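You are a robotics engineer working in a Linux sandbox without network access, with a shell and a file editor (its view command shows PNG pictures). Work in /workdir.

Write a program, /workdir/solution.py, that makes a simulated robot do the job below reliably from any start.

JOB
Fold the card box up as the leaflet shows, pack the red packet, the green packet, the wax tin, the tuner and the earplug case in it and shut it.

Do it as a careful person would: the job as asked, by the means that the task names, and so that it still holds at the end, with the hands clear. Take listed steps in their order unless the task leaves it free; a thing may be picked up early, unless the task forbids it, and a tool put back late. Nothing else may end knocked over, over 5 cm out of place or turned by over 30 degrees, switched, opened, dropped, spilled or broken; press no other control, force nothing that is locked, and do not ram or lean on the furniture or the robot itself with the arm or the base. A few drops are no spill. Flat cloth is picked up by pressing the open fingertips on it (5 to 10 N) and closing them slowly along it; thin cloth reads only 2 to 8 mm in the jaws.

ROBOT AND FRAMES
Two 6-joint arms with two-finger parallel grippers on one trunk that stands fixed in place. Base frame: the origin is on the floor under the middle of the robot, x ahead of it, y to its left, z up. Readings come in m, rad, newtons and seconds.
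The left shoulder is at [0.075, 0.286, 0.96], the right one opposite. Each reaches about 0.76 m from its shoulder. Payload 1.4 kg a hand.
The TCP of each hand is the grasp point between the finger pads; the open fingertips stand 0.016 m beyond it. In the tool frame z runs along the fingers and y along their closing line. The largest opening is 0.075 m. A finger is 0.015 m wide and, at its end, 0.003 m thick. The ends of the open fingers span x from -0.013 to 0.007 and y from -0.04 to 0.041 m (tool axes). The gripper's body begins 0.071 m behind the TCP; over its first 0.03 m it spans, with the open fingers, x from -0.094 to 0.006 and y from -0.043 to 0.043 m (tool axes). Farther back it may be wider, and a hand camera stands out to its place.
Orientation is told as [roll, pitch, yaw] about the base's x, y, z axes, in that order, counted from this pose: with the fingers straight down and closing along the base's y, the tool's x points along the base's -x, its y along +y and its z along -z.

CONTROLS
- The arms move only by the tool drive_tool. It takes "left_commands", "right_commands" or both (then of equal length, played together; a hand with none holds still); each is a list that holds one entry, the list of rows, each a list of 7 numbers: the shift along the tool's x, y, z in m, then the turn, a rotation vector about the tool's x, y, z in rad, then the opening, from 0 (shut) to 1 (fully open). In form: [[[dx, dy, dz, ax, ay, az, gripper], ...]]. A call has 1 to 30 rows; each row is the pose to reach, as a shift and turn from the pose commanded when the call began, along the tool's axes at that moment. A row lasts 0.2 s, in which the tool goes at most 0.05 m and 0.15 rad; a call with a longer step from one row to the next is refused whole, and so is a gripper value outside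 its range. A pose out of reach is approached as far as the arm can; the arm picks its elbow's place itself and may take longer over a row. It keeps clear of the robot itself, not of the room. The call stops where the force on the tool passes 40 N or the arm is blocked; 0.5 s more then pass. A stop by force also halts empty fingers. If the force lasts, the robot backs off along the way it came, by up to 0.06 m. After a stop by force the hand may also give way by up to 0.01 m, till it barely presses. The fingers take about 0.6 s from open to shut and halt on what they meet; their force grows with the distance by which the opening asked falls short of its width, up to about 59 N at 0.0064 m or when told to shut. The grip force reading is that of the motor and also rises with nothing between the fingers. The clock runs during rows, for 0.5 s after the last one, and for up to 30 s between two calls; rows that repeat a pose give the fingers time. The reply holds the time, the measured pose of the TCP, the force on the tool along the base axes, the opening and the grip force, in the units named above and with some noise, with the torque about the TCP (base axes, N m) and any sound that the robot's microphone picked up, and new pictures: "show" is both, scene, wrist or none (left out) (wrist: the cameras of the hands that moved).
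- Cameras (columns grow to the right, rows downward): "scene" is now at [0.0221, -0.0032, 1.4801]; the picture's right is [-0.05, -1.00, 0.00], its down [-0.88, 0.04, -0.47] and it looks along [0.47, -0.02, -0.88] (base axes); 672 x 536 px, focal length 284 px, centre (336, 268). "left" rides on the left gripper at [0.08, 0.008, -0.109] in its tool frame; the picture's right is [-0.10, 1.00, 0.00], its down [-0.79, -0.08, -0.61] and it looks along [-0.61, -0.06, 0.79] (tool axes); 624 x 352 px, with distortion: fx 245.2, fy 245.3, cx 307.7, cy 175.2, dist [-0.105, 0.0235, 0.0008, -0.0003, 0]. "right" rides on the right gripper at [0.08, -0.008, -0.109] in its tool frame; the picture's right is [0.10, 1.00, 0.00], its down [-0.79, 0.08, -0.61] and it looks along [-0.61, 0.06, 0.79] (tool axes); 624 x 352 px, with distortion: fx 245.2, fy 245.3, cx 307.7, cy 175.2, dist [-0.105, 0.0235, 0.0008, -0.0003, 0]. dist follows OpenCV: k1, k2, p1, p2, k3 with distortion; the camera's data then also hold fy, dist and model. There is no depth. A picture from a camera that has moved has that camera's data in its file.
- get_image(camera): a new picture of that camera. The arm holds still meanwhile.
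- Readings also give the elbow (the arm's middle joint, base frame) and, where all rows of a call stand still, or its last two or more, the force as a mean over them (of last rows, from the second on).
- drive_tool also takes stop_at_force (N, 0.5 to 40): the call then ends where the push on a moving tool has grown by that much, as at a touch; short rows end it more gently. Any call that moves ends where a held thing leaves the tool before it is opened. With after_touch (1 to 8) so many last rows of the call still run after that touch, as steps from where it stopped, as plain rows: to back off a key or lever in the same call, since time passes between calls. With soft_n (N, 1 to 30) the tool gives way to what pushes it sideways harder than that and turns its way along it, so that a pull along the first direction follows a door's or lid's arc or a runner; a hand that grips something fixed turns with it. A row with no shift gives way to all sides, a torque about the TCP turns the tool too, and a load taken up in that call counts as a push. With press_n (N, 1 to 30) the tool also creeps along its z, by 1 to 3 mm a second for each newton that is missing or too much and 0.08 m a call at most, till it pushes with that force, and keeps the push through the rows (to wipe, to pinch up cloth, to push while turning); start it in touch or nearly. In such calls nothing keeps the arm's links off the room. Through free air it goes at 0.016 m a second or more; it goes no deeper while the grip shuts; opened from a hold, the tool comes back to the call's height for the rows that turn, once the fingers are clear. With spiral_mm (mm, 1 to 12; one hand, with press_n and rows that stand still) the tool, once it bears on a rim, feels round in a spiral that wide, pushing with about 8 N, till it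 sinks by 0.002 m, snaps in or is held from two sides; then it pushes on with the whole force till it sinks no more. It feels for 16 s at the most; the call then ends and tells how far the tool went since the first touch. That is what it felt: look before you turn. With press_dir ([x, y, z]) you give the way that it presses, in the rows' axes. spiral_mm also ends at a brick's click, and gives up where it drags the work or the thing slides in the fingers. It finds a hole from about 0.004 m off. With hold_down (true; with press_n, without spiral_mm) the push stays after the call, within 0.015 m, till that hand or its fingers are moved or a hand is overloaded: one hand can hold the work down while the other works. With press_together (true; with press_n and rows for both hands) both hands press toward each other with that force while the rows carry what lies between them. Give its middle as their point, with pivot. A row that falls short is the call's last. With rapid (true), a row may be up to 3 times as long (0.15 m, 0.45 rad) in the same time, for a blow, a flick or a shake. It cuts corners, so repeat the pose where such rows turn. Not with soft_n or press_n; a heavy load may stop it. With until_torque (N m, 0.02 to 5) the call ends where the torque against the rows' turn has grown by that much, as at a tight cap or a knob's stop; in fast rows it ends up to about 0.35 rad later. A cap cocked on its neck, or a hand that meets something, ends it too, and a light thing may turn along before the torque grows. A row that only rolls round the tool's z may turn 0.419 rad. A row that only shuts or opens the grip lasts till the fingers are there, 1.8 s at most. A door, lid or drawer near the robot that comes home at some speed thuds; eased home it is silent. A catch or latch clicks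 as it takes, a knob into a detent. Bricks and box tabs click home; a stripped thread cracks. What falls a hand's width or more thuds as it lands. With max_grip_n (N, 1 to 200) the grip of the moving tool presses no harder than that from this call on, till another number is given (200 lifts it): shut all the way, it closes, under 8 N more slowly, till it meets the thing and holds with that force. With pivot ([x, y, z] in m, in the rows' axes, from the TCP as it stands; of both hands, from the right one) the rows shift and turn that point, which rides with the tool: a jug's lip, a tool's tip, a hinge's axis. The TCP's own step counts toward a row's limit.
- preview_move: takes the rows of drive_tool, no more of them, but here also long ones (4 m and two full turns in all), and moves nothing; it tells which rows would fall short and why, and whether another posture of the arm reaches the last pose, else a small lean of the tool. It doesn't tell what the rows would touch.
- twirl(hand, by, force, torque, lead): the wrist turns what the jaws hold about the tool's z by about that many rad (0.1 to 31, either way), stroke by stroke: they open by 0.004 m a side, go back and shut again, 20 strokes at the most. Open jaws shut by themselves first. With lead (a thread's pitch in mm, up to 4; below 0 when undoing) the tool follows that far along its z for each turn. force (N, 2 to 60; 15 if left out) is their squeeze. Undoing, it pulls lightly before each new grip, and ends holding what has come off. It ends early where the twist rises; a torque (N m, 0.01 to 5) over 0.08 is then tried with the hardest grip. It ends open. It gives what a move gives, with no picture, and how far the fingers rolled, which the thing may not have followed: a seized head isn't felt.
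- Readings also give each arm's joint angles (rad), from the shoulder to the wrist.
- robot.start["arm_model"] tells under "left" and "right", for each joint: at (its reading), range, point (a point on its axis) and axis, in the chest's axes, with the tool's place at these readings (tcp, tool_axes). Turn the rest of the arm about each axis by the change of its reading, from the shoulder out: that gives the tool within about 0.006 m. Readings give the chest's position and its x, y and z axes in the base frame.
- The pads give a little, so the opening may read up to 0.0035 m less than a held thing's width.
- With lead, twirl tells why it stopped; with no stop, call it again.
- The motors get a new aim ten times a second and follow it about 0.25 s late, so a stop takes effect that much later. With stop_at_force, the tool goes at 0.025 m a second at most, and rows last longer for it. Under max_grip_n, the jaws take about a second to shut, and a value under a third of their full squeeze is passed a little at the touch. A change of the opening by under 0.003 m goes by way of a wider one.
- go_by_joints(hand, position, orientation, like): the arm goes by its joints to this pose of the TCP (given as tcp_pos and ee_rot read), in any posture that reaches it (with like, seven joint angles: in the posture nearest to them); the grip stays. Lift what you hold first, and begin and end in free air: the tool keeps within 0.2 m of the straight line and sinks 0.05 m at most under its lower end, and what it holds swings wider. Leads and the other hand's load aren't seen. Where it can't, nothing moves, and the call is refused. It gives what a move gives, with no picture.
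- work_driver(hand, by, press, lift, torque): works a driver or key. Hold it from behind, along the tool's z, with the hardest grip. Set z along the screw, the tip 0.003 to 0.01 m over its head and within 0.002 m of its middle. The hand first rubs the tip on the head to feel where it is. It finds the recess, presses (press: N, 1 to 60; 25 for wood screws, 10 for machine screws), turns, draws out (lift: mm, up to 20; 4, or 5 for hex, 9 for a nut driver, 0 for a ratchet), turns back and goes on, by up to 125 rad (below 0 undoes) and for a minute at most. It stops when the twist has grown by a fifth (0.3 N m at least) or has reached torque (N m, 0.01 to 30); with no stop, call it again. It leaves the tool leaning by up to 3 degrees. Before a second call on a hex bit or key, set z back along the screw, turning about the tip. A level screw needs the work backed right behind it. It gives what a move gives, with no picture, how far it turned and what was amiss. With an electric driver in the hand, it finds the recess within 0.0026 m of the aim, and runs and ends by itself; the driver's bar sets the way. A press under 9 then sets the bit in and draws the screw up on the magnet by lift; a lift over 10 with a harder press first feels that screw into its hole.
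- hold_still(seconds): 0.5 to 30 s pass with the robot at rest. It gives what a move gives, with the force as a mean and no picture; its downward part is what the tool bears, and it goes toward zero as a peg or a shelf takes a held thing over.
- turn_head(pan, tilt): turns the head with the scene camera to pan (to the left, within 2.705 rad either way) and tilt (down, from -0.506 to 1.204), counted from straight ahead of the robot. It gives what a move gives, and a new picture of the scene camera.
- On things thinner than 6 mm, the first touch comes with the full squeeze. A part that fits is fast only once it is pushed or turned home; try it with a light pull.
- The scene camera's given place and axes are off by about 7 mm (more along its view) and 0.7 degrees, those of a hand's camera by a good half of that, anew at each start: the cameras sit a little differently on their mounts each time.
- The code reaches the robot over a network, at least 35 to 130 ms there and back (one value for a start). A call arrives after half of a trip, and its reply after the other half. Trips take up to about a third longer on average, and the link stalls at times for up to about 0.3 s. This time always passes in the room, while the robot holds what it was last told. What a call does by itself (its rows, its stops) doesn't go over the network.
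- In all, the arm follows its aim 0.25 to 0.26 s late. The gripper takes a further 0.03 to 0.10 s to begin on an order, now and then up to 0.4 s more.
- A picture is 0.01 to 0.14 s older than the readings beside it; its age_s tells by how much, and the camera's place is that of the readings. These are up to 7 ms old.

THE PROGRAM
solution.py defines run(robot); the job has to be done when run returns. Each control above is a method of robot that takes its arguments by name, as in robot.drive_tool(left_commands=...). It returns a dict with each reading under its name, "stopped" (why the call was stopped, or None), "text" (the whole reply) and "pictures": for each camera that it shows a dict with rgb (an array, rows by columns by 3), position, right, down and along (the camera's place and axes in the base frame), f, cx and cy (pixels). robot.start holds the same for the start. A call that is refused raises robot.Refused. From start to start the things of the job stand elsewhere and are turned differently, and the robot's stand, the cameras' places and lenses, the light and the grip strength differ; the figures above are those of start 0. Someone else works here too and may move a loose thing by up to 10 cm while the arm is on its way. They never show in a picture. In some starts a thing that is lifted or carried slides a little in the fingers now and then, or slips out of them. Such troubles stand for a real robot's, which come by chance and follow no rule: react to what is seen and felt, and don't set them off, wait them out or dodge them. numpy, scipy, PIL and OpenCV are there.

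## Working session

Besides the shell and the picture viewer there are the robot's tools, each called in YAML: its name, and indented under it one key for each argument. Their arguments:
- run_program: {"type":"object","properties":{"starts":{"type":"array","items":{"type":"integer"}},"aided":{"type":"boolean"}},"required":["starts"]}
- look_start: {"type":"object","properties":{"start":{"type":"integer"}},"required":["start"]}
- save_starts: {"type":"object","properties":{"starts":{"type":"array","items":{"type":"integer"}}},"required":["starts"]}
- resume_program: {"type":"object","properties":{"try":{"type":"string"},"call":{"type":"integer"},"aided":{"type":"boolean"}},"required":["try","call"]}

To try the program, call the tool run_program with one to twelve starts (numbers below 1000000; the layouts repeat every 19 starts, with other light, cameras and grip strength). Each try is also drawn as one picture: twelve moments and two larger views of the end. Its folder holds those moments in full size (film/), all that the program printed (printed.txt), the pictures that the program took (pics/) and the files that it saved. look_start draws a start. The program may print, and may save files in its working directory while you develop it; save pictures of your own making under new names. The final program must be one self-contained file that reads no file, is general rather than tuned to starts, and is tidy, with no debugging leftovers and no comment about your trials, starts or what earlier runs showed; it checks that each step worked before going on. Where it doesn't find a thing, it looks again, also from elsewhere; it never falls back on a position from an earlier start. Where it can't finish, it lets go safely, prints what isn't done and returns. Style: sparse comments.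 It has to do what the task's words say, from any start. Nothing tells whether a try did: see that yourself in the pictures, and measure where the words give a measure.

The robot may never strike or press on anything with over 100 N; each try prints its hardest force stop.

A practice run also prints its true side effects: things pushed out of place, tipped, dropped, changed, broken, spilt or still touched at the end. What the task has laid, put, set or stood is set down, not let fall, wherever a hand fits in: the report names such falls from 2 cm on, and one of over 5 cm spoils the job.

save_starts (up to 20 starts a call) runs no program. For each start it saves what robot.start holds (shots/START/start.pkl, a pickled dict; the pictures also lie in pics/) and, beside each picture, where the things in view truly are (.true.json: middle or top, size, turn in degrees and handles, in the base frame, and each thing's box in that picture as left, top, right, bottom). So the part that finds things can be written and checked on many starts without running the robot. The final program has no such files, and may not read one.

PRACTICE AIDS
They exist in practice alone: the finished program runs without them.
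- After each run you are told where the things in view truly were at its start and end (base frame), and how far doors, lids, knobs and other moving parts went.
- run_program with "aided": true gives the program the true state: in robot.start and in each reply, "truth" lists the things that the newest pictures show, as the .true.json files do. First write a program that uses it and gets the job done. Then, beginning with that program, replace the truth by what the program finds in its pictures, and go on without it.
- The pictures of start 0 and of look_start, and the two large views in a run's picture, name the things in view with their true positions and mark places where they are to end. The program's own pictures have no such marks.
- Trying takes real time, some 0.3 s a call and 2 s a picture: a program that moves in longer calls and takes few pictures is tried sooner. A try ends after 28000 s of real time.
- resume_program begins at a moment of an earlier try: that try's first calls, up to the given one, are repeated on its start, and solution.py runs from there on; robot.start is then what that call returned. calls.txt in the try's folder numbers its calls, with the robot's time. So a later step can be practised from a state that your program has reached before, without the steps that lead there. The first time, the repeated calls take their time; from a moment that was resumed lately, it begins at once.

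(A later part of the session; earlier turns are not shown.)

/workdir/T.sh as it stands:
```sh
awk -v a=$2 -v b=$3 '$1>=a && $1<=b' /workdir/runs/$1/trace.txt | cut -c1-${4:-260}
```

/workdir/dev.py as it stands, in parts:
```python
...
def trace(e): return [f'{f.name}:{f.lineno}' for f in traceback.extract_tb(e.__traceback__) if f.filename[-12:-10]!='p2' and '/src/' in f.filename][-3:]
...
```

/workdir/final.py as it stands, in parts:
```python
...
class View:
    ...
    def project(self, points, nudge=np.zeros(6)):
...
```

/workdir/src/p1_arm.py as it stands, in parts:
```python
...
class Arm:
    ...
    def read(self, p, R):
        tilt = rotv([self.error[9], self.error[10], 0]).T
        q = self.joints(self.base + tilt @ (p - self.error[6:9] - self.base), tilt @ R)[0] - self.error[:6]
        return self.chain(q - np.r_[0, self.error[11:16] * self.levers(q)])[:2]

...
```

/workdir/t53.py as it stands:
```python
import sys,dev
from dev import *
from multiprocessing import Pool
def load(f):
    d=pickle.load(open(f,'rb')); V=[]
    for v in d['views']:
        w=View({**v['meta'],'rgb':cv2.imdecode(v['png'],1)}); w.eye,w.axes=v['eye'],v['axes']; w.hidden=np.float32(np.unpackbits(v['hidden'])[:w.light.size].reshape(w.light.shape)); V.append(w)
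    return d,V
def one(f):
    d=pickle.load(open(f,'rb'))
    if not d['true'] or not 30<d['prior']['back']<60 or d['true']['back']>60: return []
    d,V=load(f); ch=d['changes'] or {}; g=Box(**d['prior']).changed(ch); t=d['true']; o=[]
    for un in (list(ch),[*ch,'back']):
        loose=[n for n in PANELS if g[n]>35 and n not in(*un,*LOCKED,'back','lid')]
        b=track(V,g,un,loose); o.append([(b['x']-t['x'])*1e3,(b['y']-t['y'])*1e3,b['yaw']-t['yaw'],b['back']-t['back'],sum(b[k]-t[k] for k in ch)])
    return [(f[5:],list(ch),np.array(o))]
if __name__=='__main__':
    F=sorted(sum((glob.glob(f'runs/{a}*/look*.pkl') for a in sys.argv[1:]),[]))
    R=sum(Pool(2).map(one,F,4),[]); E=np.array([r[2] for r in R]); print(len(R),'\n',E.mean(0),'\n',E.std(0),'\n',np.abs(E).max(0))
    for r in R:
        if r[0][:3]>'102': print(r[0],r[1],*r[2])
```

```bash
cd /workdir; for d in runs/104_*; do echo "== $d"; grep -E 'TROUBLE|ERR|unreach|missing' $d/log.txt | cut -c1-160; awk '/^@.* right back ear/{p=1} /^@.*packing/{p=0} /^@.*shutting/{p=1} p' $d/log.txt | sed -E 's/ +/ /g; s/ !(top|inner)[-+][0-9]+//g' | tr '\n' ' ' | sed 's/@/\n@/g' | cut -c1-200; echo; done
```

```text
== runs/104_start401

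@301 right back ear  > x=300 y=174 yaw=-67  swung 154.1  > rbe=92 ?rbe92 
@319 left back ear  swung 153.7  > lbe=92 
@329 back  > x=383 y=121 yaw=11  lift 32.5 25  > flap=12 
@352 back  lift 55.0 33  > flap=23 
@368 back  > x=309 y=162 yaw=-4  > y=154 back=24 
@391 back  up 90.6 8.3  > x=302 y=141 yaw=1 back=44 
@404 right wing  > x=331 y=271 yaw=-111  bent 149.0  > rw=89 ?rw89 
@428 left wing  > x=314 y=202 yaw=-94  bent 147.7  > y=194 back=42 lw=88 
@447 flap  > y=131 yaw=-6  bent 116.5  > flap=69 
@583 shutting the lid  pushed y=124 back=87 lid=71 flap=107  > x=307 rbe=89 lid=94 lbe=89 flap=85 !y+5 !back+6 !flap-9 END 604 calls 1370 s wall 61 s cpu 

== runs/104_start405

@275 right back ear  > x=338 y=167 yaw=-67  swung 144.9  > rbe=87 ?rbe90 
@293 left back ear  swung 159.9  > lbe=96 
@303 back  > x=437 y=118 yaw=12  lift 32.5 25  > flap=11 
@326 back  lift 55.0 32  > flap=29 !flap-12 
@341 back  lift 10.0 21  > !flap-11 
@352 back  lift 32.5 20  > flap=44 !flap-8 
@367 back  > x=356 y=149 yaw=-4 !flap-8  > y=139 rs=89 back=22 flap=38 
@390 back  up 89.4 8.4  > y=127 yaw=0 back=44 
@403 right wing  > x=384 y=267 yaw=-111  bent 147.6  > rw=88 ?rw90 
@423 left wing  > x=371 y=196 yaw=-94  bent 148.0  > back=40 lw=89 
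@442 flap  > x=353 y=131 yaw=-6  bent 117.3  > flap=70 
@588 shutting the lid  pushed back=90 rbe=90 lid=65 flap=110  > back=87 lbe=90 lid=95 flap=85 !y+6 !back+7 !flap-20 END 609 calls 1337 s wall 66 s cpu 

== runs/104_start406

@268 right back ear  > x=323 y=166 yaw=-67  swung 145.3  > rbe=87 ?rbe90 
@286 left back ear  swung 165.2  > lbe=99 
@296 back  > x=422 y=119 yaw=12  lift 55.0 19  > flap=18 !flap-5 
@326 back  lift 55.0 31  > flap=35 !flap-6 
@341 back  > x=345 y=150 yaw=-4 !flap-6  > y=141 rs=89 back=22 !flap-6 
@364 back  up 88.7 8.5  > x=336 y=126 yaw=1 back=43 !flap-6 
@377 right wing  > x=373 y=268 yaw=-111  bent 147.2  > rw=88 ?rw90 
@397 left wing  > x=357 y=194 yaw=-94  bent 145.6  > back=39 lw=87 
@420 flap  > x=340 y=130 yaw=-6 !flap-5  bent 117.7  > flap=70 
@560 shutting the lid  pushed rbe=90 back=91 lid=63 flap=111  > back=87 lbe=89 lid=95 flap=85 !y+6 !flap-23 !lbe+6 END 581 calls 1268 s wall 61 s cpu 

== runs/104_start411

@253 right back ear  > x=317 y=161 yaw=-67  swung 146.7  > rbe=88 ?rbe91 
@271 left back ear  swung 160.2  > lbe=96 
@281 back  > x=404 y=115 yaw=1  > x=415 yaw=11  lift 55.0 34  > flap=22 
@313 back  > x=340 y=143 yaw=-5  > y=136 back=23 
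@336 back  up 89.9 8.4  > y=124 yaw=0 rs=89 back=44 
@349 right wing  > x=371 y=262 yaw=-111  bent 148.6  > rw=89 ?rw90 
@369 left wing  > x=352 y=188 yaw=-95  bent 148.4  > back=41 lw=89 
@388 flap  > x=329 y=124 yaw=-7  bent 117.6  > flap=70 
@531 shutting the lid  pushed back=90 lid=66 flap=107  > back=87 lbe=89 lid=95 flap=84 !y+7 !back+6 !flap-6 END 552 calls 1265 s wall 60 s cpu 

== runs/104_start413

@263 right back ear  > x=332 y=171 yaw=-67  swung 145.6  > rbe=87 ?rbe83 
@281 right back ear  swung 147.3  > y=158 ?rbe84 
@291 right back ear  swung 150.2  > y=150 rbe=90 ?rbe90 
@301 left back ear  > y=164  swung 161.7  > lbe=97 
@319 back  > x=431 y=118 yaw=12  lift 43.75 20  > flap=14 !flap+6 
@342 back  lift 55.0 32  > flap=32 
@357 back  > x=351 y=151 yaw=-4  > y=143 back=22 
@380 back  up 89.8 8.3  > x=344 y=129 yaw=2 back=44 
@393 right wing  > x=380 y=271 yaw=-111  bent 146.9  > back=41 rw=88 ?rw90 
@413 left wing  > x=365 y=197 yaw=-93  bent 147.9  > lw=89 
@432 flap  > x=349 y=133 yaw=-6  bent 116.9  > flap=69 
@566 shutting the lid  pushed back=91 rbe=97 lid=55 flap=117  > back=52 rbe=89 lbe=88 lid=52 flap=61 !y+8 !back-29 !lid+35 !flap-36 !lbe+6 
@591 shutting the lid  pushed back=91 lid=82 flap=56  > x=356 y=149 back=86 flap=52 !x+6 !flap+35 !lbe+5 
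@616 shutting the lid  pushed back=82 lid=63 flap=59  > y=165 yaw=-9 back=86 lid=81 flap=49 !x+6 !y+6 !back+12 !flap+15 END 641 calls 1495 s wall 69 s cpu 

== runs/104_start415

@285 right back ear  > x=300 y=169 yaw=-66  swung 148.4  > rbe=89 ?rbe91 
@303 left back ear  swung 158.5  > lbe=95 
@313 back  > x=402 y=117 yaw=12  lift 55.0 33  > flap=22 
@337 back  > x=319 y=152 yaw=-4  > y=144 back=24 
@360 back  up 90.0 8.4  > y=128 yaw=1 back=44 rs=90 
@373 right wing  > x=350 y=272 yaw=-111  bent 147.7  > back=41 rw=88 ?rw90 
@393 left wing  > x=334 y=199 yaw=-94  bent 148.9  > lw=89 
@412 flap  > x=312 y=130 yaw=-6  bent 117.7  > back=38 flap=70 
@548 shutting the lid  pushed back=90 flap=111 lid=66  > lbe=90 back=87 flap=86 lid=94 !y+6 !back+6 !flap-21 END 569 calls 1309 s wall 63 s cpu 
```

```bash
cd /workdir && sh T.sh 104_start413 566 641 210 | grep -v "watch:"; echo; sh T.sh 104_start405 588 609 210 | grep -v "watch:"
```

```text
567 shut:460 r(-7,-97,58) e(3,1,3) F(1,-1,3) g0.1/25 
568 shut:461 r(-10,-76,36) e(0,-0,0) F(-2,-4,3) g0.1/25 
569 stand_lid:409 l(-10,260,109) e(-0,3,0) F(1,2,1) g0.4/37 
570 stand_lid:410 l(-9,71,161) e(2,4,-2) F(5,4,-2) g0.4/38 lid=6
571 shut:463 l(-9,45,67) e(5,-2,15) F(0,5,10) g70.5/0 r(-9,-73,38) e(0,-2,-2) F(-1,-2,1) g0.1/25 back=91 rbe=97 lid=54
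572 shut:466 r(-9,-67,108) e(1,3,2) F(-2,-2,2) g0.1/25 
573 shut:467 r(-9,-65,100) e(1,2,6) F(-1,-2,1) g0.1/24 flap=77
574 shut:470 l(-9,44,67) e(6,0,14) F(-2,4,9) g70.3/0 r(-9,-60,93) e(1,0,4) F(-1,-3,3) g0.1/25 flap=90
575 shut:470 l(-9,43,67) e(7,3,13) F(-3,4,10) g70.3/0 r(-9,-53,89) e(1,-3,-1) F(-1,-4,1) g0.1/26 flap=102
576 shut:470 l(-8,43,67) e(8,7,11) F(-4,4,10) g70.3/0 r(-8,-45,88) e(-1,-11,-12) F(-2,-5,0) g0.1/25 flap=117
577 shut:473 l(-8,40,64) e(12,4,16) F(0,7,13) g69.7/1 r(-7,-44,78) e(-1,-8,-11) F(-0,-2,0) g0.1/25 lid=60 flap=126
578 shut:473 l(-8,38,59) e(11,3,17) F(0,5,13) g68.4/1 r(-8,-46,61) e(-2,-10,-11) F(-0,-2,1) g0.1/25 lid=69 flap=130
579 shut:474 l(-8,40,58) e(10,-7,18) F(-0,2,15) g67.7/0 r(-9,-109,93) e(1,2,-1) F(2,3,-1) g0.1/25 rbe=90 flap=64
580 shut:476 l(-8,39,53) e(9,-8,17) F(-2,0,11) g66.7/0 lid=80
581 shut:476 l(-8,40,52) e(12,-11,19) F(-2,0,14) g66.6/0 
582 shut:476 l(-8,42,52) e(16,-12,22) F(-1,-0,16) g66.6/0 back=89 lid=83 flap=59
583 shut:476 l(-8,43,51) e(20,-13,24) F(-2,0,17) g66.6/0 back=86 lbe=89 lid=86 flap=53
584 shut:476 l(-8,44,51) e(23,-16,26) F(-1,0,20) g66.6/0 
586 shut:480 l(-33,62,157) e(-2,0,-2) F(0,0,0) g74.6/0 back=60 lid=57 flap=60
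592 shut:460 r(-7,-97,58) e(3,0,2) F(-1,-2,2) g0.1/6 
593 shut:461 r(-12,-76,36) e(-2,-1,1) F(-2,-3,2) g0.1/6 
594 stand_lid:409 l(-10,86,189) e(0,2,3) F(-2,-1,0) g0.2/40 
595 stand_lid:410 l(-6,-39,63) e(5,3,13) F(-3,7,10) g0.2/40 back=91 lid=82 flap=56
596 shut:463 l(-9,29,75) e(5,-17,22) F(0,-0,10) g69.2/0 r(-10,-77,32) e(-1,-5,-7) F(-1,-1,-1) g0.1/6 back=86 lid=85
597 shut:466 r(-9,-64,127) e(1,-0,4) F(-3,-3,1) g0.1/7 
598 shut:467 r(-9,-67,117) e(1,2,4) F(1,0,2) g0.1/6 
599 shut:470 l(-10,24,75) e(8,-8,17) F(1,2,7) g69.7/0 r(-11,-55,88) e(0,-0,-0) F(-2,-2,1) g0.1/6 back=90
600 shut:470 l(-10,24,75) e(8,-5,16) F(1,-0,6) g69.7/0 r(-7,-40,98) e(2,-1,-0) F(-3,-2,2) g0.1/6 lid=82
601 shut:470 l(-10,22,76) e(10,-3,14) F(1,3,7) g69.8/0 r(-5,-21,116) e(1,-4,-3) F(-1,-1,-2) g0.1/7 
602 shut:473 l(-10,20,71) e(12,-3,19) F(-0,3,12) g69.7/0 r(-2,-17,115) e(2,1,4) F(-1,-0,0) g0.1/6 flap=53
603 shut:473 l(-10,18,66) e(10,-4,19) F(-1,2,13) g67.8/0 r(-1,-16,99) e(1,1,0) F(-2,-2,3) g0.1/6 flap=49
604 shut:474 l(-9,23,64) e(9,-23,24) F(-2,-2,14) g67.4/0 r(-8,-109,94) e(2,2,-1) F(-0,0,-4) g0.1/7 back=87 lid=89 flap=34
605 shut:476 l(-9,22,58) e(8,-24,22) F(-2,-3,14) g67.1/0 
606 shut:476 l(-9,23,58) e(11,-26,25) F(-2,-3,16) g66.4/0 
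607 shut:476 l(-9,23,57) e(15,-29,27) F(-3,-3,18) g66.4/0 
608 shut:476 l(-9,24,57) e(19,-31,29) F(-1,-4,20) g66.3/0 
609 shut:476 l(-9,24,57) e(22,-34,32) F(-1,-4,22) g66.3/0 
611 shut:480 l(-34,62,156) e(-3,-0,-3) F(-1,-1,-1) g75.0/0 x=356 y=149 lid=81 flap=52
617 shut:460 r(-7,-99,61) e(3,-1,6) F(-1,-3,3) g0.1/16 
618 shut:461 r(-8,-79,39) e(2,-3,4) F(-2,-2,3) g0.1/17 
619 stand_lid:409 l(-8,-86,100) e(1,3,3) F(0,0,1) g0.1/40 
620 stand_lid:410 l(-11,-43,66) e(1,-1,10) F(-0,1,5) g0.1/40 lid=86 flap=40
621 shut:463 l(-7,31,91) e(7,-13,38) F(-1,6,17) g69.3/0 r(-8,-75,38) e(1,-5,-2) F(-1,-2,1) g0.1/16 back=77 lid=61 flap=53 rw=87
622 shut:466 r(-9,-69,99) e(1,-0,-1) F(-2,-4,1) g0.1/16 
623 shut:467 r(-11,-64,87) e(-1,-1,-3) F(-1,-3,1) g0.1/16 back=79
624 shut:470 l(-7,29,88) e(7,-16,36) F(-1,1,15) g69.3/0 r(-10,-62,88) e(0,-0,-1) F(-1,-1,-0) g0.1/16 
625 shut:470 l(-7,28,87) e(7,-13,34) F(-0,1,15) g69.3/0 r(-10,-54,87) e(-0,-1,-1) F(2,-1,2) g0.1/16 
626 shut:470 l(-7,27,87) e(9,-10,32) F(0,2,15) g69.3/0 r(-10,-49,86) e(-1,-11,-10) F(-4,-6,1) g0.1/16 back=82 lid=63 flap=59
627 shut:473 l(-7,24,83) e(13,-13,37) F(-0,3,22) g69.5/0 r(-9,-48,77) e(-2,-8,-7) F(0,-2,-0) g0.1/17 flap=69
628 shut:473 l(-8,19,75) e(13,-18,34) F(-2,1,20) g67.8/0 r(-9,-54,52) e(-3,-13,-14) F(2,-1,-2) g0.1/16 back=84 lid=71 flap=72
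629 shut:474 l(-7,23,65) e(11,-22,24) F(-1,-2,12) g67.7/0 r(-7,-108,94) e(3,3,-0) F(1,1,-1) g0.1/17 back=87 lid=88 flap=40
630 shut:476 l(-7,22,59) e(9,-24,23) F(-0,-4,14) g66.5/0 
631 shut:476 l(-7,22,58) e(13,-26,25) F(-3,-4,16) g66.5/0 
632 shut:476 l(-7,23,58) e(16,-28,28) F(-0,-4,17) g66.4/0 flap=38
633 shut:476 l(-7,23,57) e(20,-29,30) F(-1,-4,19) g66.4/0 
634 shut:476 l(-7,24,57) e(23,-31,32) F(-2,-5,22) g65.9/0 flap=35
636 shut:480 l(-32,61,159) e(-1,-1,-0) F(-0,-1,-2) g74.8/0 y=165 yaw=-9 lid=81 flap=49

589 shut:460 r(-5,-97,59) e(5,1,3) F(-1,-2,2) g0.0/31 
590 shut:461 r(-8,-76,38) e(2,-1,3) F(-1,-2,2) g0.0/30 
591 stand_lid:409 l(-9,258,115) e(1,2,4) F(0,2,1) g0.1/39 
592 stand_lid:410 l(-10,71,161) e(1,4,-2) F(2,3,-0) g0.1/39 lid=6
593 shut:463 l(-10,45,57) e(4,-1,5) F(1,1,2) g70.5/1 r(-8,-73,39) e(1,-2,-0) F(1,-1,1) g0.0/30 back=91 rbe=92 lid=64
594 shut:466 r(-9,-71,109) e(1,-1,3) F(-2,-3,2) g0.0/31 
595 shut:467 r(-10,-68,97) e(-0,-1,3) F(-2,-4,2) g0.0/30 
596 shut:470 l(-10,44,56) e(4,0,3) F(3,3,-0) g70.4/0 r(-11,-63,89) e(-1,-3,1) F(-1,-3,2) g0.0/30 
597 shut:470 l(-11,44,56) e(5,4,2) F(0,2,0) g70.4/0 r(-11,-59,86) e(-2,-9,-4) F(-2,-6,2) g0.0/31 flap=88
598 shut:470 l(-11,44,57) e(6,7,1) F(-2,4,2) g70.6/0 r(-11,-51,85) e(-4,-18,-15) F(-4,-9,2) g0.0/30 flap=110
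599 shut:473 l(-11,43,52) e(9,6,5) F(-2,6,4) g70.3/0 r(-10,-52,70) e(-4,-16,-18) F(-0,-4,-1) g0.0/30 lid=72 flap=119
600 shut:473 l(-11,42,47) e(8,6,5) F(-0,4,5) g69.0/0 r(-10,-54,51) e(-5,-18,-21) F(-1,-4,0) g0.0/30 back=88 lid=83
601 shut:474 l(-11,44,46) e(7,-3,6) F(2,1,2) g69.1/0 r(-10,-109,94) e(0,2,-1) F(-0,2,-2) g0.0/30 lbe=89 lid=86 flap=91
602 shut:476 l(-11,44,41) e(5,-4,5) F(-1,2,4) g66.2/1 lid=95
604 shut:480 l(-33,63,157) e(-2,1,-2) F(1,1,-1) g73.1/0 flap=85
```

```bash
cd /workdir && cat > t54.py <<'E'
import sys
from t53 import *
ims=[]
for f in sys.argv[1:]:
    d,V=load(f); b=Box(**d['true']); row=[]
    for v,r in zip(V,(120,200,240)):
        c=v.project(b.at(0,20,45)); I=cv2.resize(cv2.getRectSubPix(np.uint8(v.rgb),(r,r),tuple(map(float,c))),(400,400),interpolation=cv2.INTER_CUBIC)
        row.append(I if r==120 else I[::-1,::-1])
    ims.append(np.hstack(row)); print({k:round(v,1) for k,v in d['true'].items() if k in('back','lid','flap','left wing','right wing')},d['fresh'])
cv2.imwrite('view/m.png',np.vstack(ims)[...,::-1])
E
python t54.py runs/104_start413/look{591,641}.pkl runs/104_start405/look609.pkl
```

```text
{'back': 52.2, 'lid': 51.7, 'flap': 61.4, 'right wing': 87.9, 'left wing': 88.2} ['front', 'top', 'inner', 'back', 'left back ear', 'left wing', 'lid', 'flap']
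{'back': 85.9, 'lid': 81.3, 'flap': 49.2, 'right wing': 87.8, 'left wing': 88.0} ['front', 'top', 'back', 'left side', 'left wing', 'lid', 'flap', 'right wing']
{'back': 87.3, 'lid': 94.8, 'flap': 84.9, 'right wing': 88.2, 'left wing': 88.1} ['front', 'top', 'inner', 'right side', 'left side', 'back', 'right back ear', 'left back ear', 'left wing', 'lid', 'flap']
```

View /workdir/view/m.png

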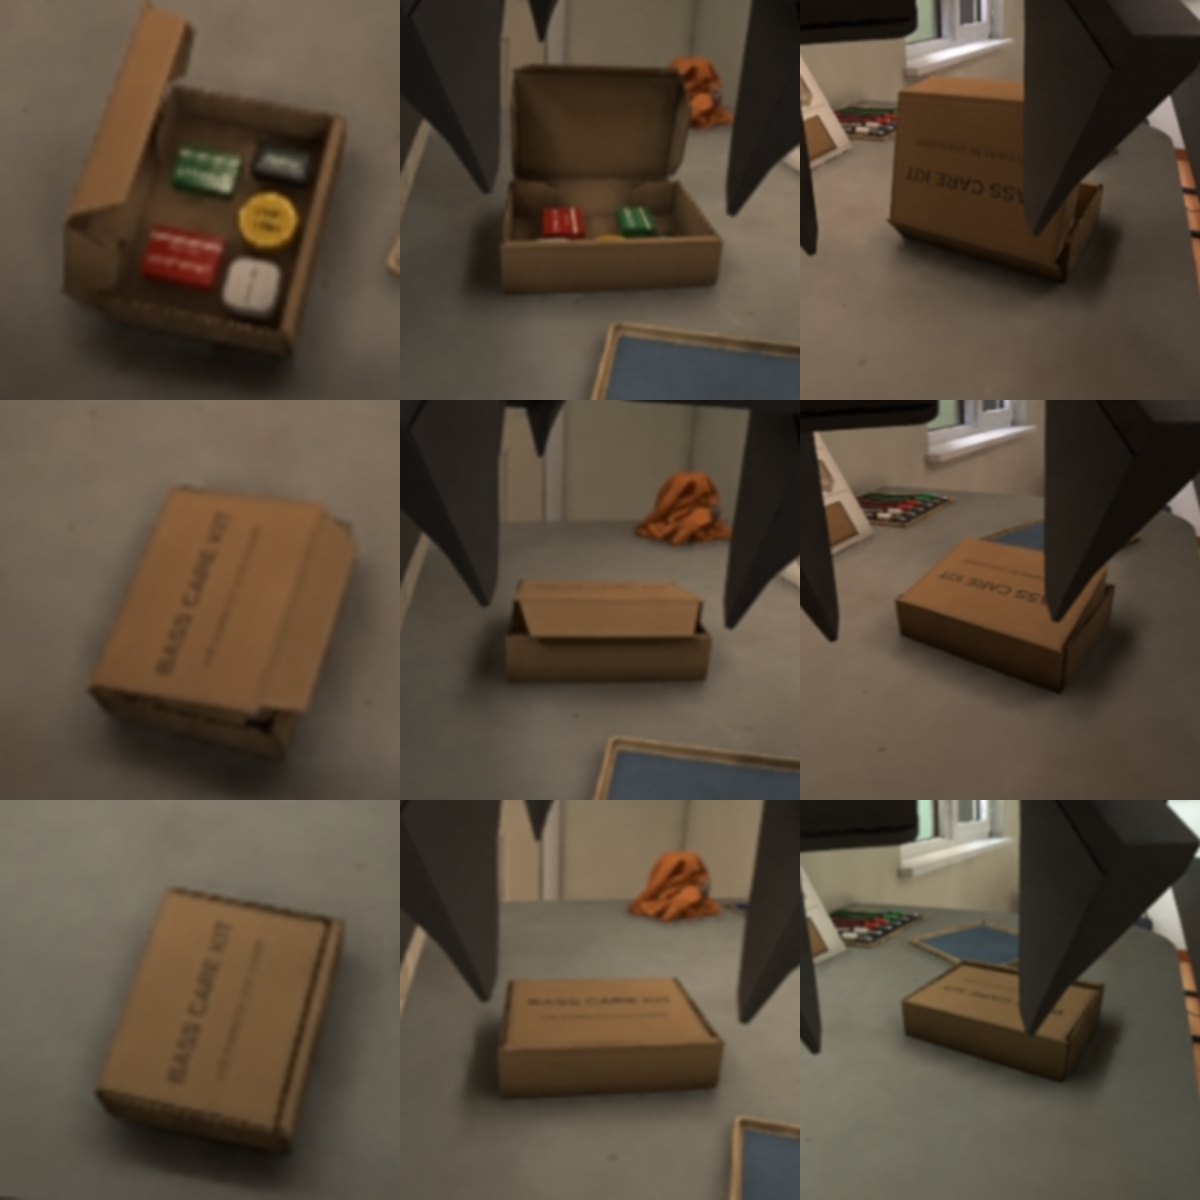

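```bash
cd /workdir && cat > t55.py <<'E'
import glob,re,pickle,sys
for d in sorted(glob.glob('runs/*')):
    try: L=open(d+'/trace.txt').read().split('\n')
    except: continue
    if d<'runs/'+sys.argv[1]: continue
    st={}; o=[]; first=None
    for l in L:
        w=l.split()
        if len(w)<2: continue
        if w[1].startswith('shut') and first is None: first=int(w[0])
        st.update(re.findall(r' (\w+)=(-?\d+)',l))
        if w[1].startswith('shut') and ' l(' in l and ' r(' in l and len(o)<7: o.append((st.get('lid'),re.search(r' l\(.*?,(-?\d+)\)',l)[1],st.get('rbe'),st.get('lbe'),st.get('flap')))
    if len(o)==7:
        F=[f for f in sorted(glob.glob(d+'/look*.pkl')) if int(f[-7:-4])<first]
        t=pickle.load(open(F[-1],'rb'))['true'] if F else None
        print(d[5:],t and ' '.join(f'{t[k]:.1f}' for k in('right side','left side','right wing','left wing','right back ear','left back ear','yaw')),'|',*['/'.join(o[i][:2]) for i in (0,3,4,5,6) if o[i][0]],'ears',*o[0][2:4],'flap',o[5][4])
E
python t55.py 080
```

```text
080_start3 88.7 89.0 89.7 89.9 87.9 98.9 -2.6 | 63/57 63/57 71/53 81/48 86/47 ears 92 99 flap 124
080_start4 88.9 89.1 89.7 89.7 88.3 97.9 -0.6 | 62/59 62/60 71/55 81/50 84/49 ears 91 98 flap 123
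080_start7 89.1 89.1 89.6 89.9 89.0 98.5 -3.5 | 64/56 64/56 76/51 86/46 86/45 ears 92 99 flap 118
083_start20 88.9 88.8 89.7 90.0 90.9 99.9 -2.9 | 64/56 64/56 75/53 85/47 85/47 ears 95 100 flap 115
083_start24 89.0 89.2 89.7 89.7 88.6 95.5 -1.0 | 64/57 64/57 72/53 81/48 86/47 ears 92 96 flap 124
083_start25 89.0 89.1 89.9 90.0 90.7 95.9 -3.0 | 64/56 64/56 73/53 83/47 86/46 ears 94 96 flap 119
083_start31 88.9 89.1 89.6 89.8 90.0 95.6 -6.1 | 64/56 66/56 74/52 84/46 87/45 ears 93 96 flap 118
083_start32 89.0 88.9 89.5 90.1 89.5 96.6 -1.9 | 63/57 63/58 70/53 81/48 85/47 ears 92 97 flap 121
083_start34 89.0 89.2 89.8 90.0 89.4 97.1 -0.4 | 64/56 64/57 72/53 81/48 86/47 ears 92 97 flap 123
083_start36 89.0 89.0 89.9 89.7 89.1 97.1 -0.8 | 65/55 65/55 73/52 84/47 86/46 ears 93 97 flap 116
088_start40 89.5 89.6 89.2 90.0 89.6 94.9 0.5 | 63/57 66/57 77/53 86/47 86/47 ears 94 95 flap 116
088_start41 89.2 89.8 89.7 89.8 86.8 96.7 1.5 | 63/57 63/58 71/53 80/49 86/47 ears 92 97 flap 127
088_start42 89.3 89.2 89.5 89.9 89.5 97.6 0.2 | 62/59 62/59 70/54 80/50 85/47 ears 92 98 flap 128
088_start47 88.9 89.5 89.8 90.0 92.4 96.9 -1.3 | 66/55 73/54 80/50 88/45 88/44 ears 96 97 flap 101
088_start48 89.0 89.2 89.7 89.7 90.6 96.6 -2.7 | 65/56 65/56 76/52 86/47 86/46 ears 94 97 flap 116
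088_start49 89.2 89.4 89.6 90.0 89.7 98.1 -1.4 | 64/56 64/56 73/53 82/47 87/46 ears 93 98 flap 119
088_start52 89.1 89.1 89.7 90.0 87.9 99.1 -2.3 | 64/56 64/56 75/52 85/47 85/46 ears 92 99 flap 118
088_start54 89.1 89.2 89.8 89.8 89.5 96.3 -0.9 | 65/56 68/57 76/52 86/48 86/48 ears 93 97 flap 116
088_start56 89.9 88.9 89.8 90.0 89.4 95.0 -3.7 | 64/57 64/57 71/53 82/48 87/46 ears 93 95 flap 124
097_start59 89.2 89.4 88.3 89.6 88.5 96.8 1.6 | 63/57 63/58 71/54 82/49 88/45 ears 92 97 flap 118
097_start62 89.3 89.3 89.5 90.1 87.4 97.4 -4.4 | 62/57 62/57 70/53 79/48 86/46 ears 91 98 flap 129
097_start63 89.2 89.6 89.6 90.0 85.5 94.9 -3.3 | 63/57 63/57 72/53 83/47 86/46 ears 91 95 flap 120
097_start64 89.3 89.3 89.7 89.8 86.5 95.0 -5.2 | 65/56 67/55 75/51 84/46 87/45 ears 91 95 flap 117
097_start65 88.7 89.3 89.7 89.6 87.0 97.4 -3.5 | 63/57 63/58 71/53 81/48 86/47 ears 93 98 flap 122
097_start69 89.3 89.3 89.6 89.7 87.7 99.4 -3.5 | 61/59 61/59 70/55 80/50 85/48 ears 92 100 flap 123
097_start70 89.3 89.3 89.4 90.0 87.6 98.5 -1.6 | 65/55 68/55 78/51 86/46 86/45 ears 91 99 flap 111
097_start72 89.2 89.2 89.8 89.8 90.0 96.3 -5.0 | 67/54 74/54 80/51 88/45 88/45 ears 98 96 flap 99
097_start74 89.2 89.2 89.9 89.9 88.2 97.1 -0.4 | 63/57 63/58 72/54 83/48 86/46 ears 92 97 flap 123
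097_start77 89.2 89.7 89.5 89.8 89.1 97.4 0.2 | 62/57 62/57 70/52 79/48 86/46 ears 92 98 flap 126
101_start204 89.2 89.2 90.0 89.8 86.1 97.2 -2.0 | 64/57 64/57 74/53 85/47 85/46 ears 91 97 flap 114
101_start209 89.2 89.2 89.6 89.7 88.3 94.9 -0.5 | 64/56 64/57 72/53 82/48 87/46 ears 92 95 flap 116
101_start21 89.6 89.3 89.0 90.0 89.7 95.6 -3.8 | 65/57 67/57 77/53 87/48 87/47 ears 96 96 flap 114
101_start210 89.2 89.4 89.6 89.8 86.6 98.6 -0.9 | 62/57 62/58 69/54 80/48 85/47 ears 91 99 flap 126
101_start211 89.8 89.3 89.3 89.7 90.1 96.2 -1.2 | 63/58 63/58 72/54 82/49 87/47 ears 95 96 flap 126
101_start212 89.3 89.3 89.5 90.1 86.3 95.9 -1.8 | 64/56 66/57 75/53 86/47 86/46 ears 91 96 flap 119
101_start213 89.3 89.5 90.0 89.8 90.5 95.1 -1.8 | 65/56 65/56 77/52 85/47 85/46 ears 94 95 flap 114
101_start215 89.2 89.2 89.7 90.0 86.0 96.6 -1.0 | 66/55 68/55 79/51 86/46 86/45 ears 91 97 flap 114
101_start217 89.1 89.1 89.7 89.8 85.4 97.8 -3.7 | 65/56 65/55 77/51 87/45 87/44 ears 91 98 flap 108
104_start401 90.7 89.6 89.0 88.0 91.6 91.4 -7.7 | 66/56 71/57 79/52 88/47 88/46 ears 99 99 flap 107
104_start405 90.6 88.9 88.2 88.5 86.5 95.2 -7.8 | 64/57 64/57 72/52 83/47 86/46 ears 92 96 flap 119
104_start406 90.5 89.1 87.9 87.0 86.3 98.6 -7.0 | 63/57 63/58 71/54 82/47 86/46 ears 91 99 flap 118
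104_start411 89.8 89.6 88.8 88.8 87.2 95.5 -6.0 | 65/56 65/57 73/52 84/48 86/46 ears 93 96 flap 114
104_start413 90.5 89.6 87.8 88.5 89.2 96.3 -5.8 | 54/67 54/67 60/64 69/59 69/58 ears 97 97 flap 130
104_start415 89.7 89.2 88.3 89.1 88.2 94.4 -6.4 | 64/57 64/57 74/53 84/47 88/46 ears 93 95 flap 116
```

```bash
cd /workdir; ls; wc -l src/p*.py; cat exp.py; cat dev.py | head -120
```

```text
C.sh
L.sh
M.sh
S.sh
T.sh
__pycache__
build.py
cal.pkl
cal8a.pkl
cal8b.pkl
col.py
dev.py
dry.py
ends.py
errs.pkl
exp.py
exp_cal.py
exp_main.py
final.py
fit.py
good
kin.py
lib.py
lk.py
mont.py
old
pics
probe.pkl
probe2.pkl
runs
shots
sight.pkl
solution.py
src
start0
stub.py
sub.py
sweep.py
t10.py
t11.py
t12.py
t13.py
t14.py
t15.py
t16.py
t17.py
t18.py
t19.py
t19b.py
t2.py
t20.py
t21.py
t22.py
t23.py
t24.py
t3.py
t30.py
t31.py
t32.py
t33.py
t34.py
t35.py
t36.py
t37.py
t38.py
t39.py
t40.py
t41.py
t42.py
t50.py
t51.py
t52.py
t53.py
t54.py
t55.py
t7.py
t8.py
t9.py
view
vis.py
  200 src/p1_arm.py
  170 src/p2_motion.py
  134 src/p3_box.py
  216 src/p4_vision.py
   66 src/p4b_track.py
   92 src/p5_moves.py
   86 src/p5b_push.py
  499 src/p6_job.py
  160 src/p7_goods.py
  123 src/p8_main.py
 1746 total
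from dev import *
MODE[0]='eye'
class Stop(Exception): pass
def main(robot):
    global FROM
    if isinstance(FROM,list):
        def off(c):
            return abs(float(open(f'/workdir/runs/{c[0]}/calls.txt').readlines()[c[1]-1].split()[1])-robot.start['t'])
        FROM=min(FROM,key=off)
    J=begin(robot,*FROM)
    if not FROM: J.prepare()
    else:
        at=[l.split(' ',1)[1].strip() for l in open(f'/workdir/runs/{FROM[0]}/log.txt') if l.startswith(f'@{FROM[1]} ')]; old=Bench.achieve
        if FROM[0]<'102' and at==['flap']: at=['right back ear']
        def achieve(s,what,*a):
            if at and what.replace('folding the ','')!=at[0]: return
            at.clear(); old(s,what,*a[:3],5)
        Bench.achieve=achieve
    if STOP:
        def stop(*a): raise Stop()
        setattr(Job,STOP,stop)
    J.fold_up(); J.fill(); J.close()
FROM=()
STOP=None
"""dev harness: loads src/*.py into one namespace, with logging"""
import glob, pickle, os, time, traceback
os.environ.setdefault('OPENBLAS_NUM_THREADS','1')
import numpy as np
np.set_printoptions(suppress=True,precision=1,linewidth=250)
_log=None; T0=time.time()
def note(*a):
    global _log
    a=[round(float(x),2) if isinstance(x,(float,np.floating)) else x for x in a]
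    if os.getcwd()=='/workdir': print(*a); return
    if _log is None: _log=open('log.txt','w')
    print(*a,file=_log,flush=True)
for f in sorted(glob.glob('/workdir/src/p*.py')): exec(compile(open(f).read(),f,'exec'))
SHORT={'left wing':'lw','right wing':'rw','right front ear':'rfe','left front ear':'lfe','right back ear':'rbe','left back ear':'lbe','right side':'rs','left side':'ls'}
MINE={'wall top':'top','inner wall':'inner','front wall':'front','back wall':'back','lid flap':'flap','left lid wing':'left wing','right lid wing':'right wing'}
class Spy:
    """wraps the robot: counts calls and keeps the truth"""
    gauge=None; zt=(0,0)
    def __init__(s,robot):
        s.robot=robot; s.start=robot.start; s.Refused=robot.Refused; s.n=0; s.hist=[]; s.true={}; s.seen={}; s.shown={}; s.things={}; s.take(robot.start)
    def take(s,r):
        for t in r.get('truth',[]):
            s.things[t['name']]=t
            if t['name']=='card box': s.true.update(x=t['centre'][0],y=t['centre'][1],yaw=t['yaw']); s.zt=(t['centre'][2]*1e3-721.5,t['tilt'])
            elif 'now' in t: n=t['name'][9:]; n=MINE.get(n,n); s.true[n]=t['now']; s.seen[n]=s.n
    def news(s):
        o=[]; d=dict(s.true)
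        if 'x' in d: d.update(x=d['x']*1e3,y=d['y']*1e3,z=s.zt[0],tilt=s.zt[1])
        for k,v in d.items():
            if abs(v-s.shown.get(k,0))>(6 if k in 'xy' else 2.1): s.shown[k]=v; o.append(f"{SHORT.get(k,k)}={v:.0f}")
        return ' '.join(o)
    def setgauge(s,box): s.gauge=(vec(s.true['x'],s.true['y'],0),vec(box['x'],box['y'],0),box['yaw']-s.true['yaw'])
    def box(s):
        b=Box(**s.true)
        if s.gauge is None: return b
        a,c,d=s.gauge;p=c+rz(d)@(vec(b['x'],b['y'],0)-a)
        return b.changed(dict(x=p[0],y=p[1],yaw=b['yaw']+d))
    def __getattr__(s,k):
        def f(**kw):
            s.n+=1; r=getattr(s.robot,k)(**kw); s.take(r); return r
        return f
JOB=[]; MODE=['true']; _tr=None
_drive=Hands.drive
def drive(s,rows,options):
    global _tr
    try: return _drive(s,rows,options)
    finally:
        if MODE[0]!='dry' and JOB and JOB[0].box:
            r=s.reply; b=JOB[0].box; Y=rz(b['yaw']); o=[]; f=lambda v,k: ','.join(f'{x:.{k}f}' for x in v)
            extra=[l[:160] for l in r['text'].split('\n') if l and not l.startswith(('left_','right_','t:','chest','head','left joints','right joints','stops so'))]
            for h in rows:
                p,R=s.pose(h); o.append(f"{h[0]}({f((p+R[:,2]*FINGERTIP-b.at(0,0,0))@Y*1e3,0)}) e({f((p-s.aim(h)[0])@Y*1e3,0)}) F({f(r[h+'_wrist_force']@Y,0)}) g{s.gap(h)*1e3:.1f}/{s.squeeze(h):.0f}")
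            _tr=_tr or [open('trace.txt','w'),{}]; old=s.robot.shown; s.robot.shown=_tr[1]
            print(s.robot.n,where()[-1],*o,s.robot.news(),*extra,file=_tr[0],flush=True); s.robot.shown=old
Hands.drive=drive
def trace(e): return [f'{f.name}:{f.lineno}' for f in traceback.extract_tb(e.__traceback__) if f.filename[-12:-10]!='p2' and '/src/' in f.filename][-3:]
def where(): return [f'{f.name}:{f.lineno}' for f in traceback.extract_stack() if any(k in f.filename for k in('p4_','p6','p7','p8','exp'))]
def mark(J,what):
    if MODE[0]=='dry': return
    R=J.robot
    if R.gauge is None and 'x' in R.true: R.setgauge(J.box)
    pickle.dump(({k:v for k,v in J.hands.__dict__.items() if k not in('robot','reply')},{k:v for k,v in J.__dict__.items() if k not in('robot','hands')},(R.true,R.gauge,R.things)),open(f'state{R.n}.pkl','wb'))
    note(f'@{R.n}',what.replace('folding the ',''))
def begin(robot,run=None,n=0):
    if run: robot.start={**robot.start,'pictures':pickle.load(open('/workdir/shots/0/start.pkl','rb'))['pictures']}
    J=Job(robot); JOB[:]=[J]
    if run:
        h,j,(true,robot.gauge,things)=pickle.load(open(glob.glob(f'/workdir/runs/{run}')[0]+f'/state{n}.pkl','rb'))
        J.hands.__dict__.update(h); J.__dict__.update(j); robot.true={**true,**robot.true}; robot.things={**things,**robot.things}; robot.n=n; robot.news()
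        if MODE[0]=='dry': robot.robot.at={h:(*J.hands.sent[h],J.hands.opening[h]) for h in J.hands.sent}; J.hands.reply=robot.robot.reply()
    return J
_look=Bench.look; _watch=Bench.watch
def watch(s):
    views=_watch(s)
    if MODE[0]!='dry':
        R=s.robot
        pickle.dump(dict(views=[dict(png=cv2.imencode('.png',s.hands.shots[k]['rgb'])[1],meta={a:b for a,b in s.hands.shots[k].items() if a!='rgb'},eye=v.eye,axes=v.axes,hidden=np.packbits(v.hidden>0)) for k,v in zip(('scene','right','left'),views)],
            prior=LOOK[0],changes=LOOK[1],true=R.box().state if R.true else None,fresh=[k for k,n in R.seen.items() if n>R.n-4],things=R.things,gauge=R.gauge),open(f'look{R.n:03d}.pkl','wb'))
    LOOK[2:]=[views]; return views
Bench.watch=watch; LOOK=[None,None]
_picture=Hands.picture
def picture(s,name):
    v=Hands.last=_picture(s,name); Hands.shots[name]=s.reply['pictures'][name]; return v
Hands.picture=picture; Hands.shots={}
def look(s,changes=None,**k):
    R=s.robot; LOOK[:]=[s.box.state,changes]; old=s.box
    if MODE[0]=='dry':
        s.watch(); s.expect(changes or {}); s.hands.headroom['left']=s.box.height+.045
        if s.box['front']>50: s.hands.clicks=2
        return
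    if MODE[0]=='eye': _look(s,changes,**k)
    else:
        views=s.watch(); R.true.update({k:v for k,v in (changes or {}).items() if R.seen.get(k,0)<R.n-6})
        s.box=refine(views[:1],R.box(),{'x':.01,'y':.01,'yaw':3},(4,3,2))
    if R.true:
        t=R.box(); d={k:(s.box[k]-t[k])*(1e3 if k in 'xy' else 1) for k in t.state if k in PLACE or R.seen.get(k,0)>R.n-4}
        note('  >',R.news(),*[f'!{SHORT.get(k,k)}{v:+.0f}' for k,v in d.items() if abs(v)>(2.5 if k in PLACE else 5)],*[f'?{SHORT.get(k,k)}{s.box[k]:.0f}' for k in changes or {} if k not in d])
    else: note('  >',*[f"{SHORT.get(k,k)}={v*(1e3 if k in 'xy' else 1):.0f}" for k,v in s.box.state.items() if abs(v-old[k])>(.008 if k in 'xy' else 4)])
Bench.look=look
_seek=Job.seek
def seek(s,camera,things,reach):
    if MODE[0]=='dry': return things if camera!='scene' else [Thing(t.name,s.box.at(*GOODS[t.name][1],0) if t.name in DONE else (.45+.05*i,-.3+.07*(i%2)),85,1.5) for i,t in enumerate(things)]
    found=_seek(s,camera,things,reach); R=s.robot; v=Hands.last; k=camera
    pickle.dump(dict(views=[dict(png=cv2.imencode('.png',s.hands.shots[k]['rgb'])[1],meta={a:b for a,b in s.hands.shots[k].items() if a!='rgb'},eye=v.eye,axes=v.axes,hidden=np.packbits(v.hidden>0))],camera=k,asked=things,found=found,reach=reach,grey=s.grey[k],box=s.box.state,things=R.things),open(f'seek{R.n:03d}.pkl','wb'))
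    return found
Job.seek=seek; DONE=set(); _pack=Job.pack
def pack(s,name):
    DONE.add(name); _pack(s,name); R=s.robot; t=s.goods[name]
    if MODE[0]!='dry':
        note('  seen',t and ((t.place-s.box.at(0,0,0))@rz(s.box['yaw']))[:2]*1e3,t and t.score,*(['true',((vec(*R.things[name]['centre'])-vec(R.true['x'],R.true['y'],.732))@rz(R.true['yaw']))*1e3,R.things[name].get('yaw',0)-R.true['yaw']] if name in R.things else []))
Job.pack=pack
class Fake:
    class Refused(Exception): pass
    def __init__(s):
        s.at={h:(vec(.3,y,.9),DOWN,.075) for h,y in(('left',.4),('right',-.4))}; s.start=s.reply(); s.rows=0; s.arms={h:Arm(h) for h in s.at}
        s.start['pictures']=pickle.load(open('/workdir/shots/0/start.pkl','rb'))['pictures']; s.held=.002
    def reply(s):
        r={'text':'','stopped':None}
        for h,(p,R,g) in s.at.items(): r.update({h+'_tcp_pos':p-getattr(s,'lag',0)*(h=='right'),h+'_ee_rot':Rotation.from_matrix(R@DOWN).as_euler('xyz'),h+'_finger_gap':.05 if abs(g-.02)<1e-6 else g if g>1e-6 else s.held,h+'_gripper_force':0,h+'_wrist_force':np.zeros(3)})
        return r
```

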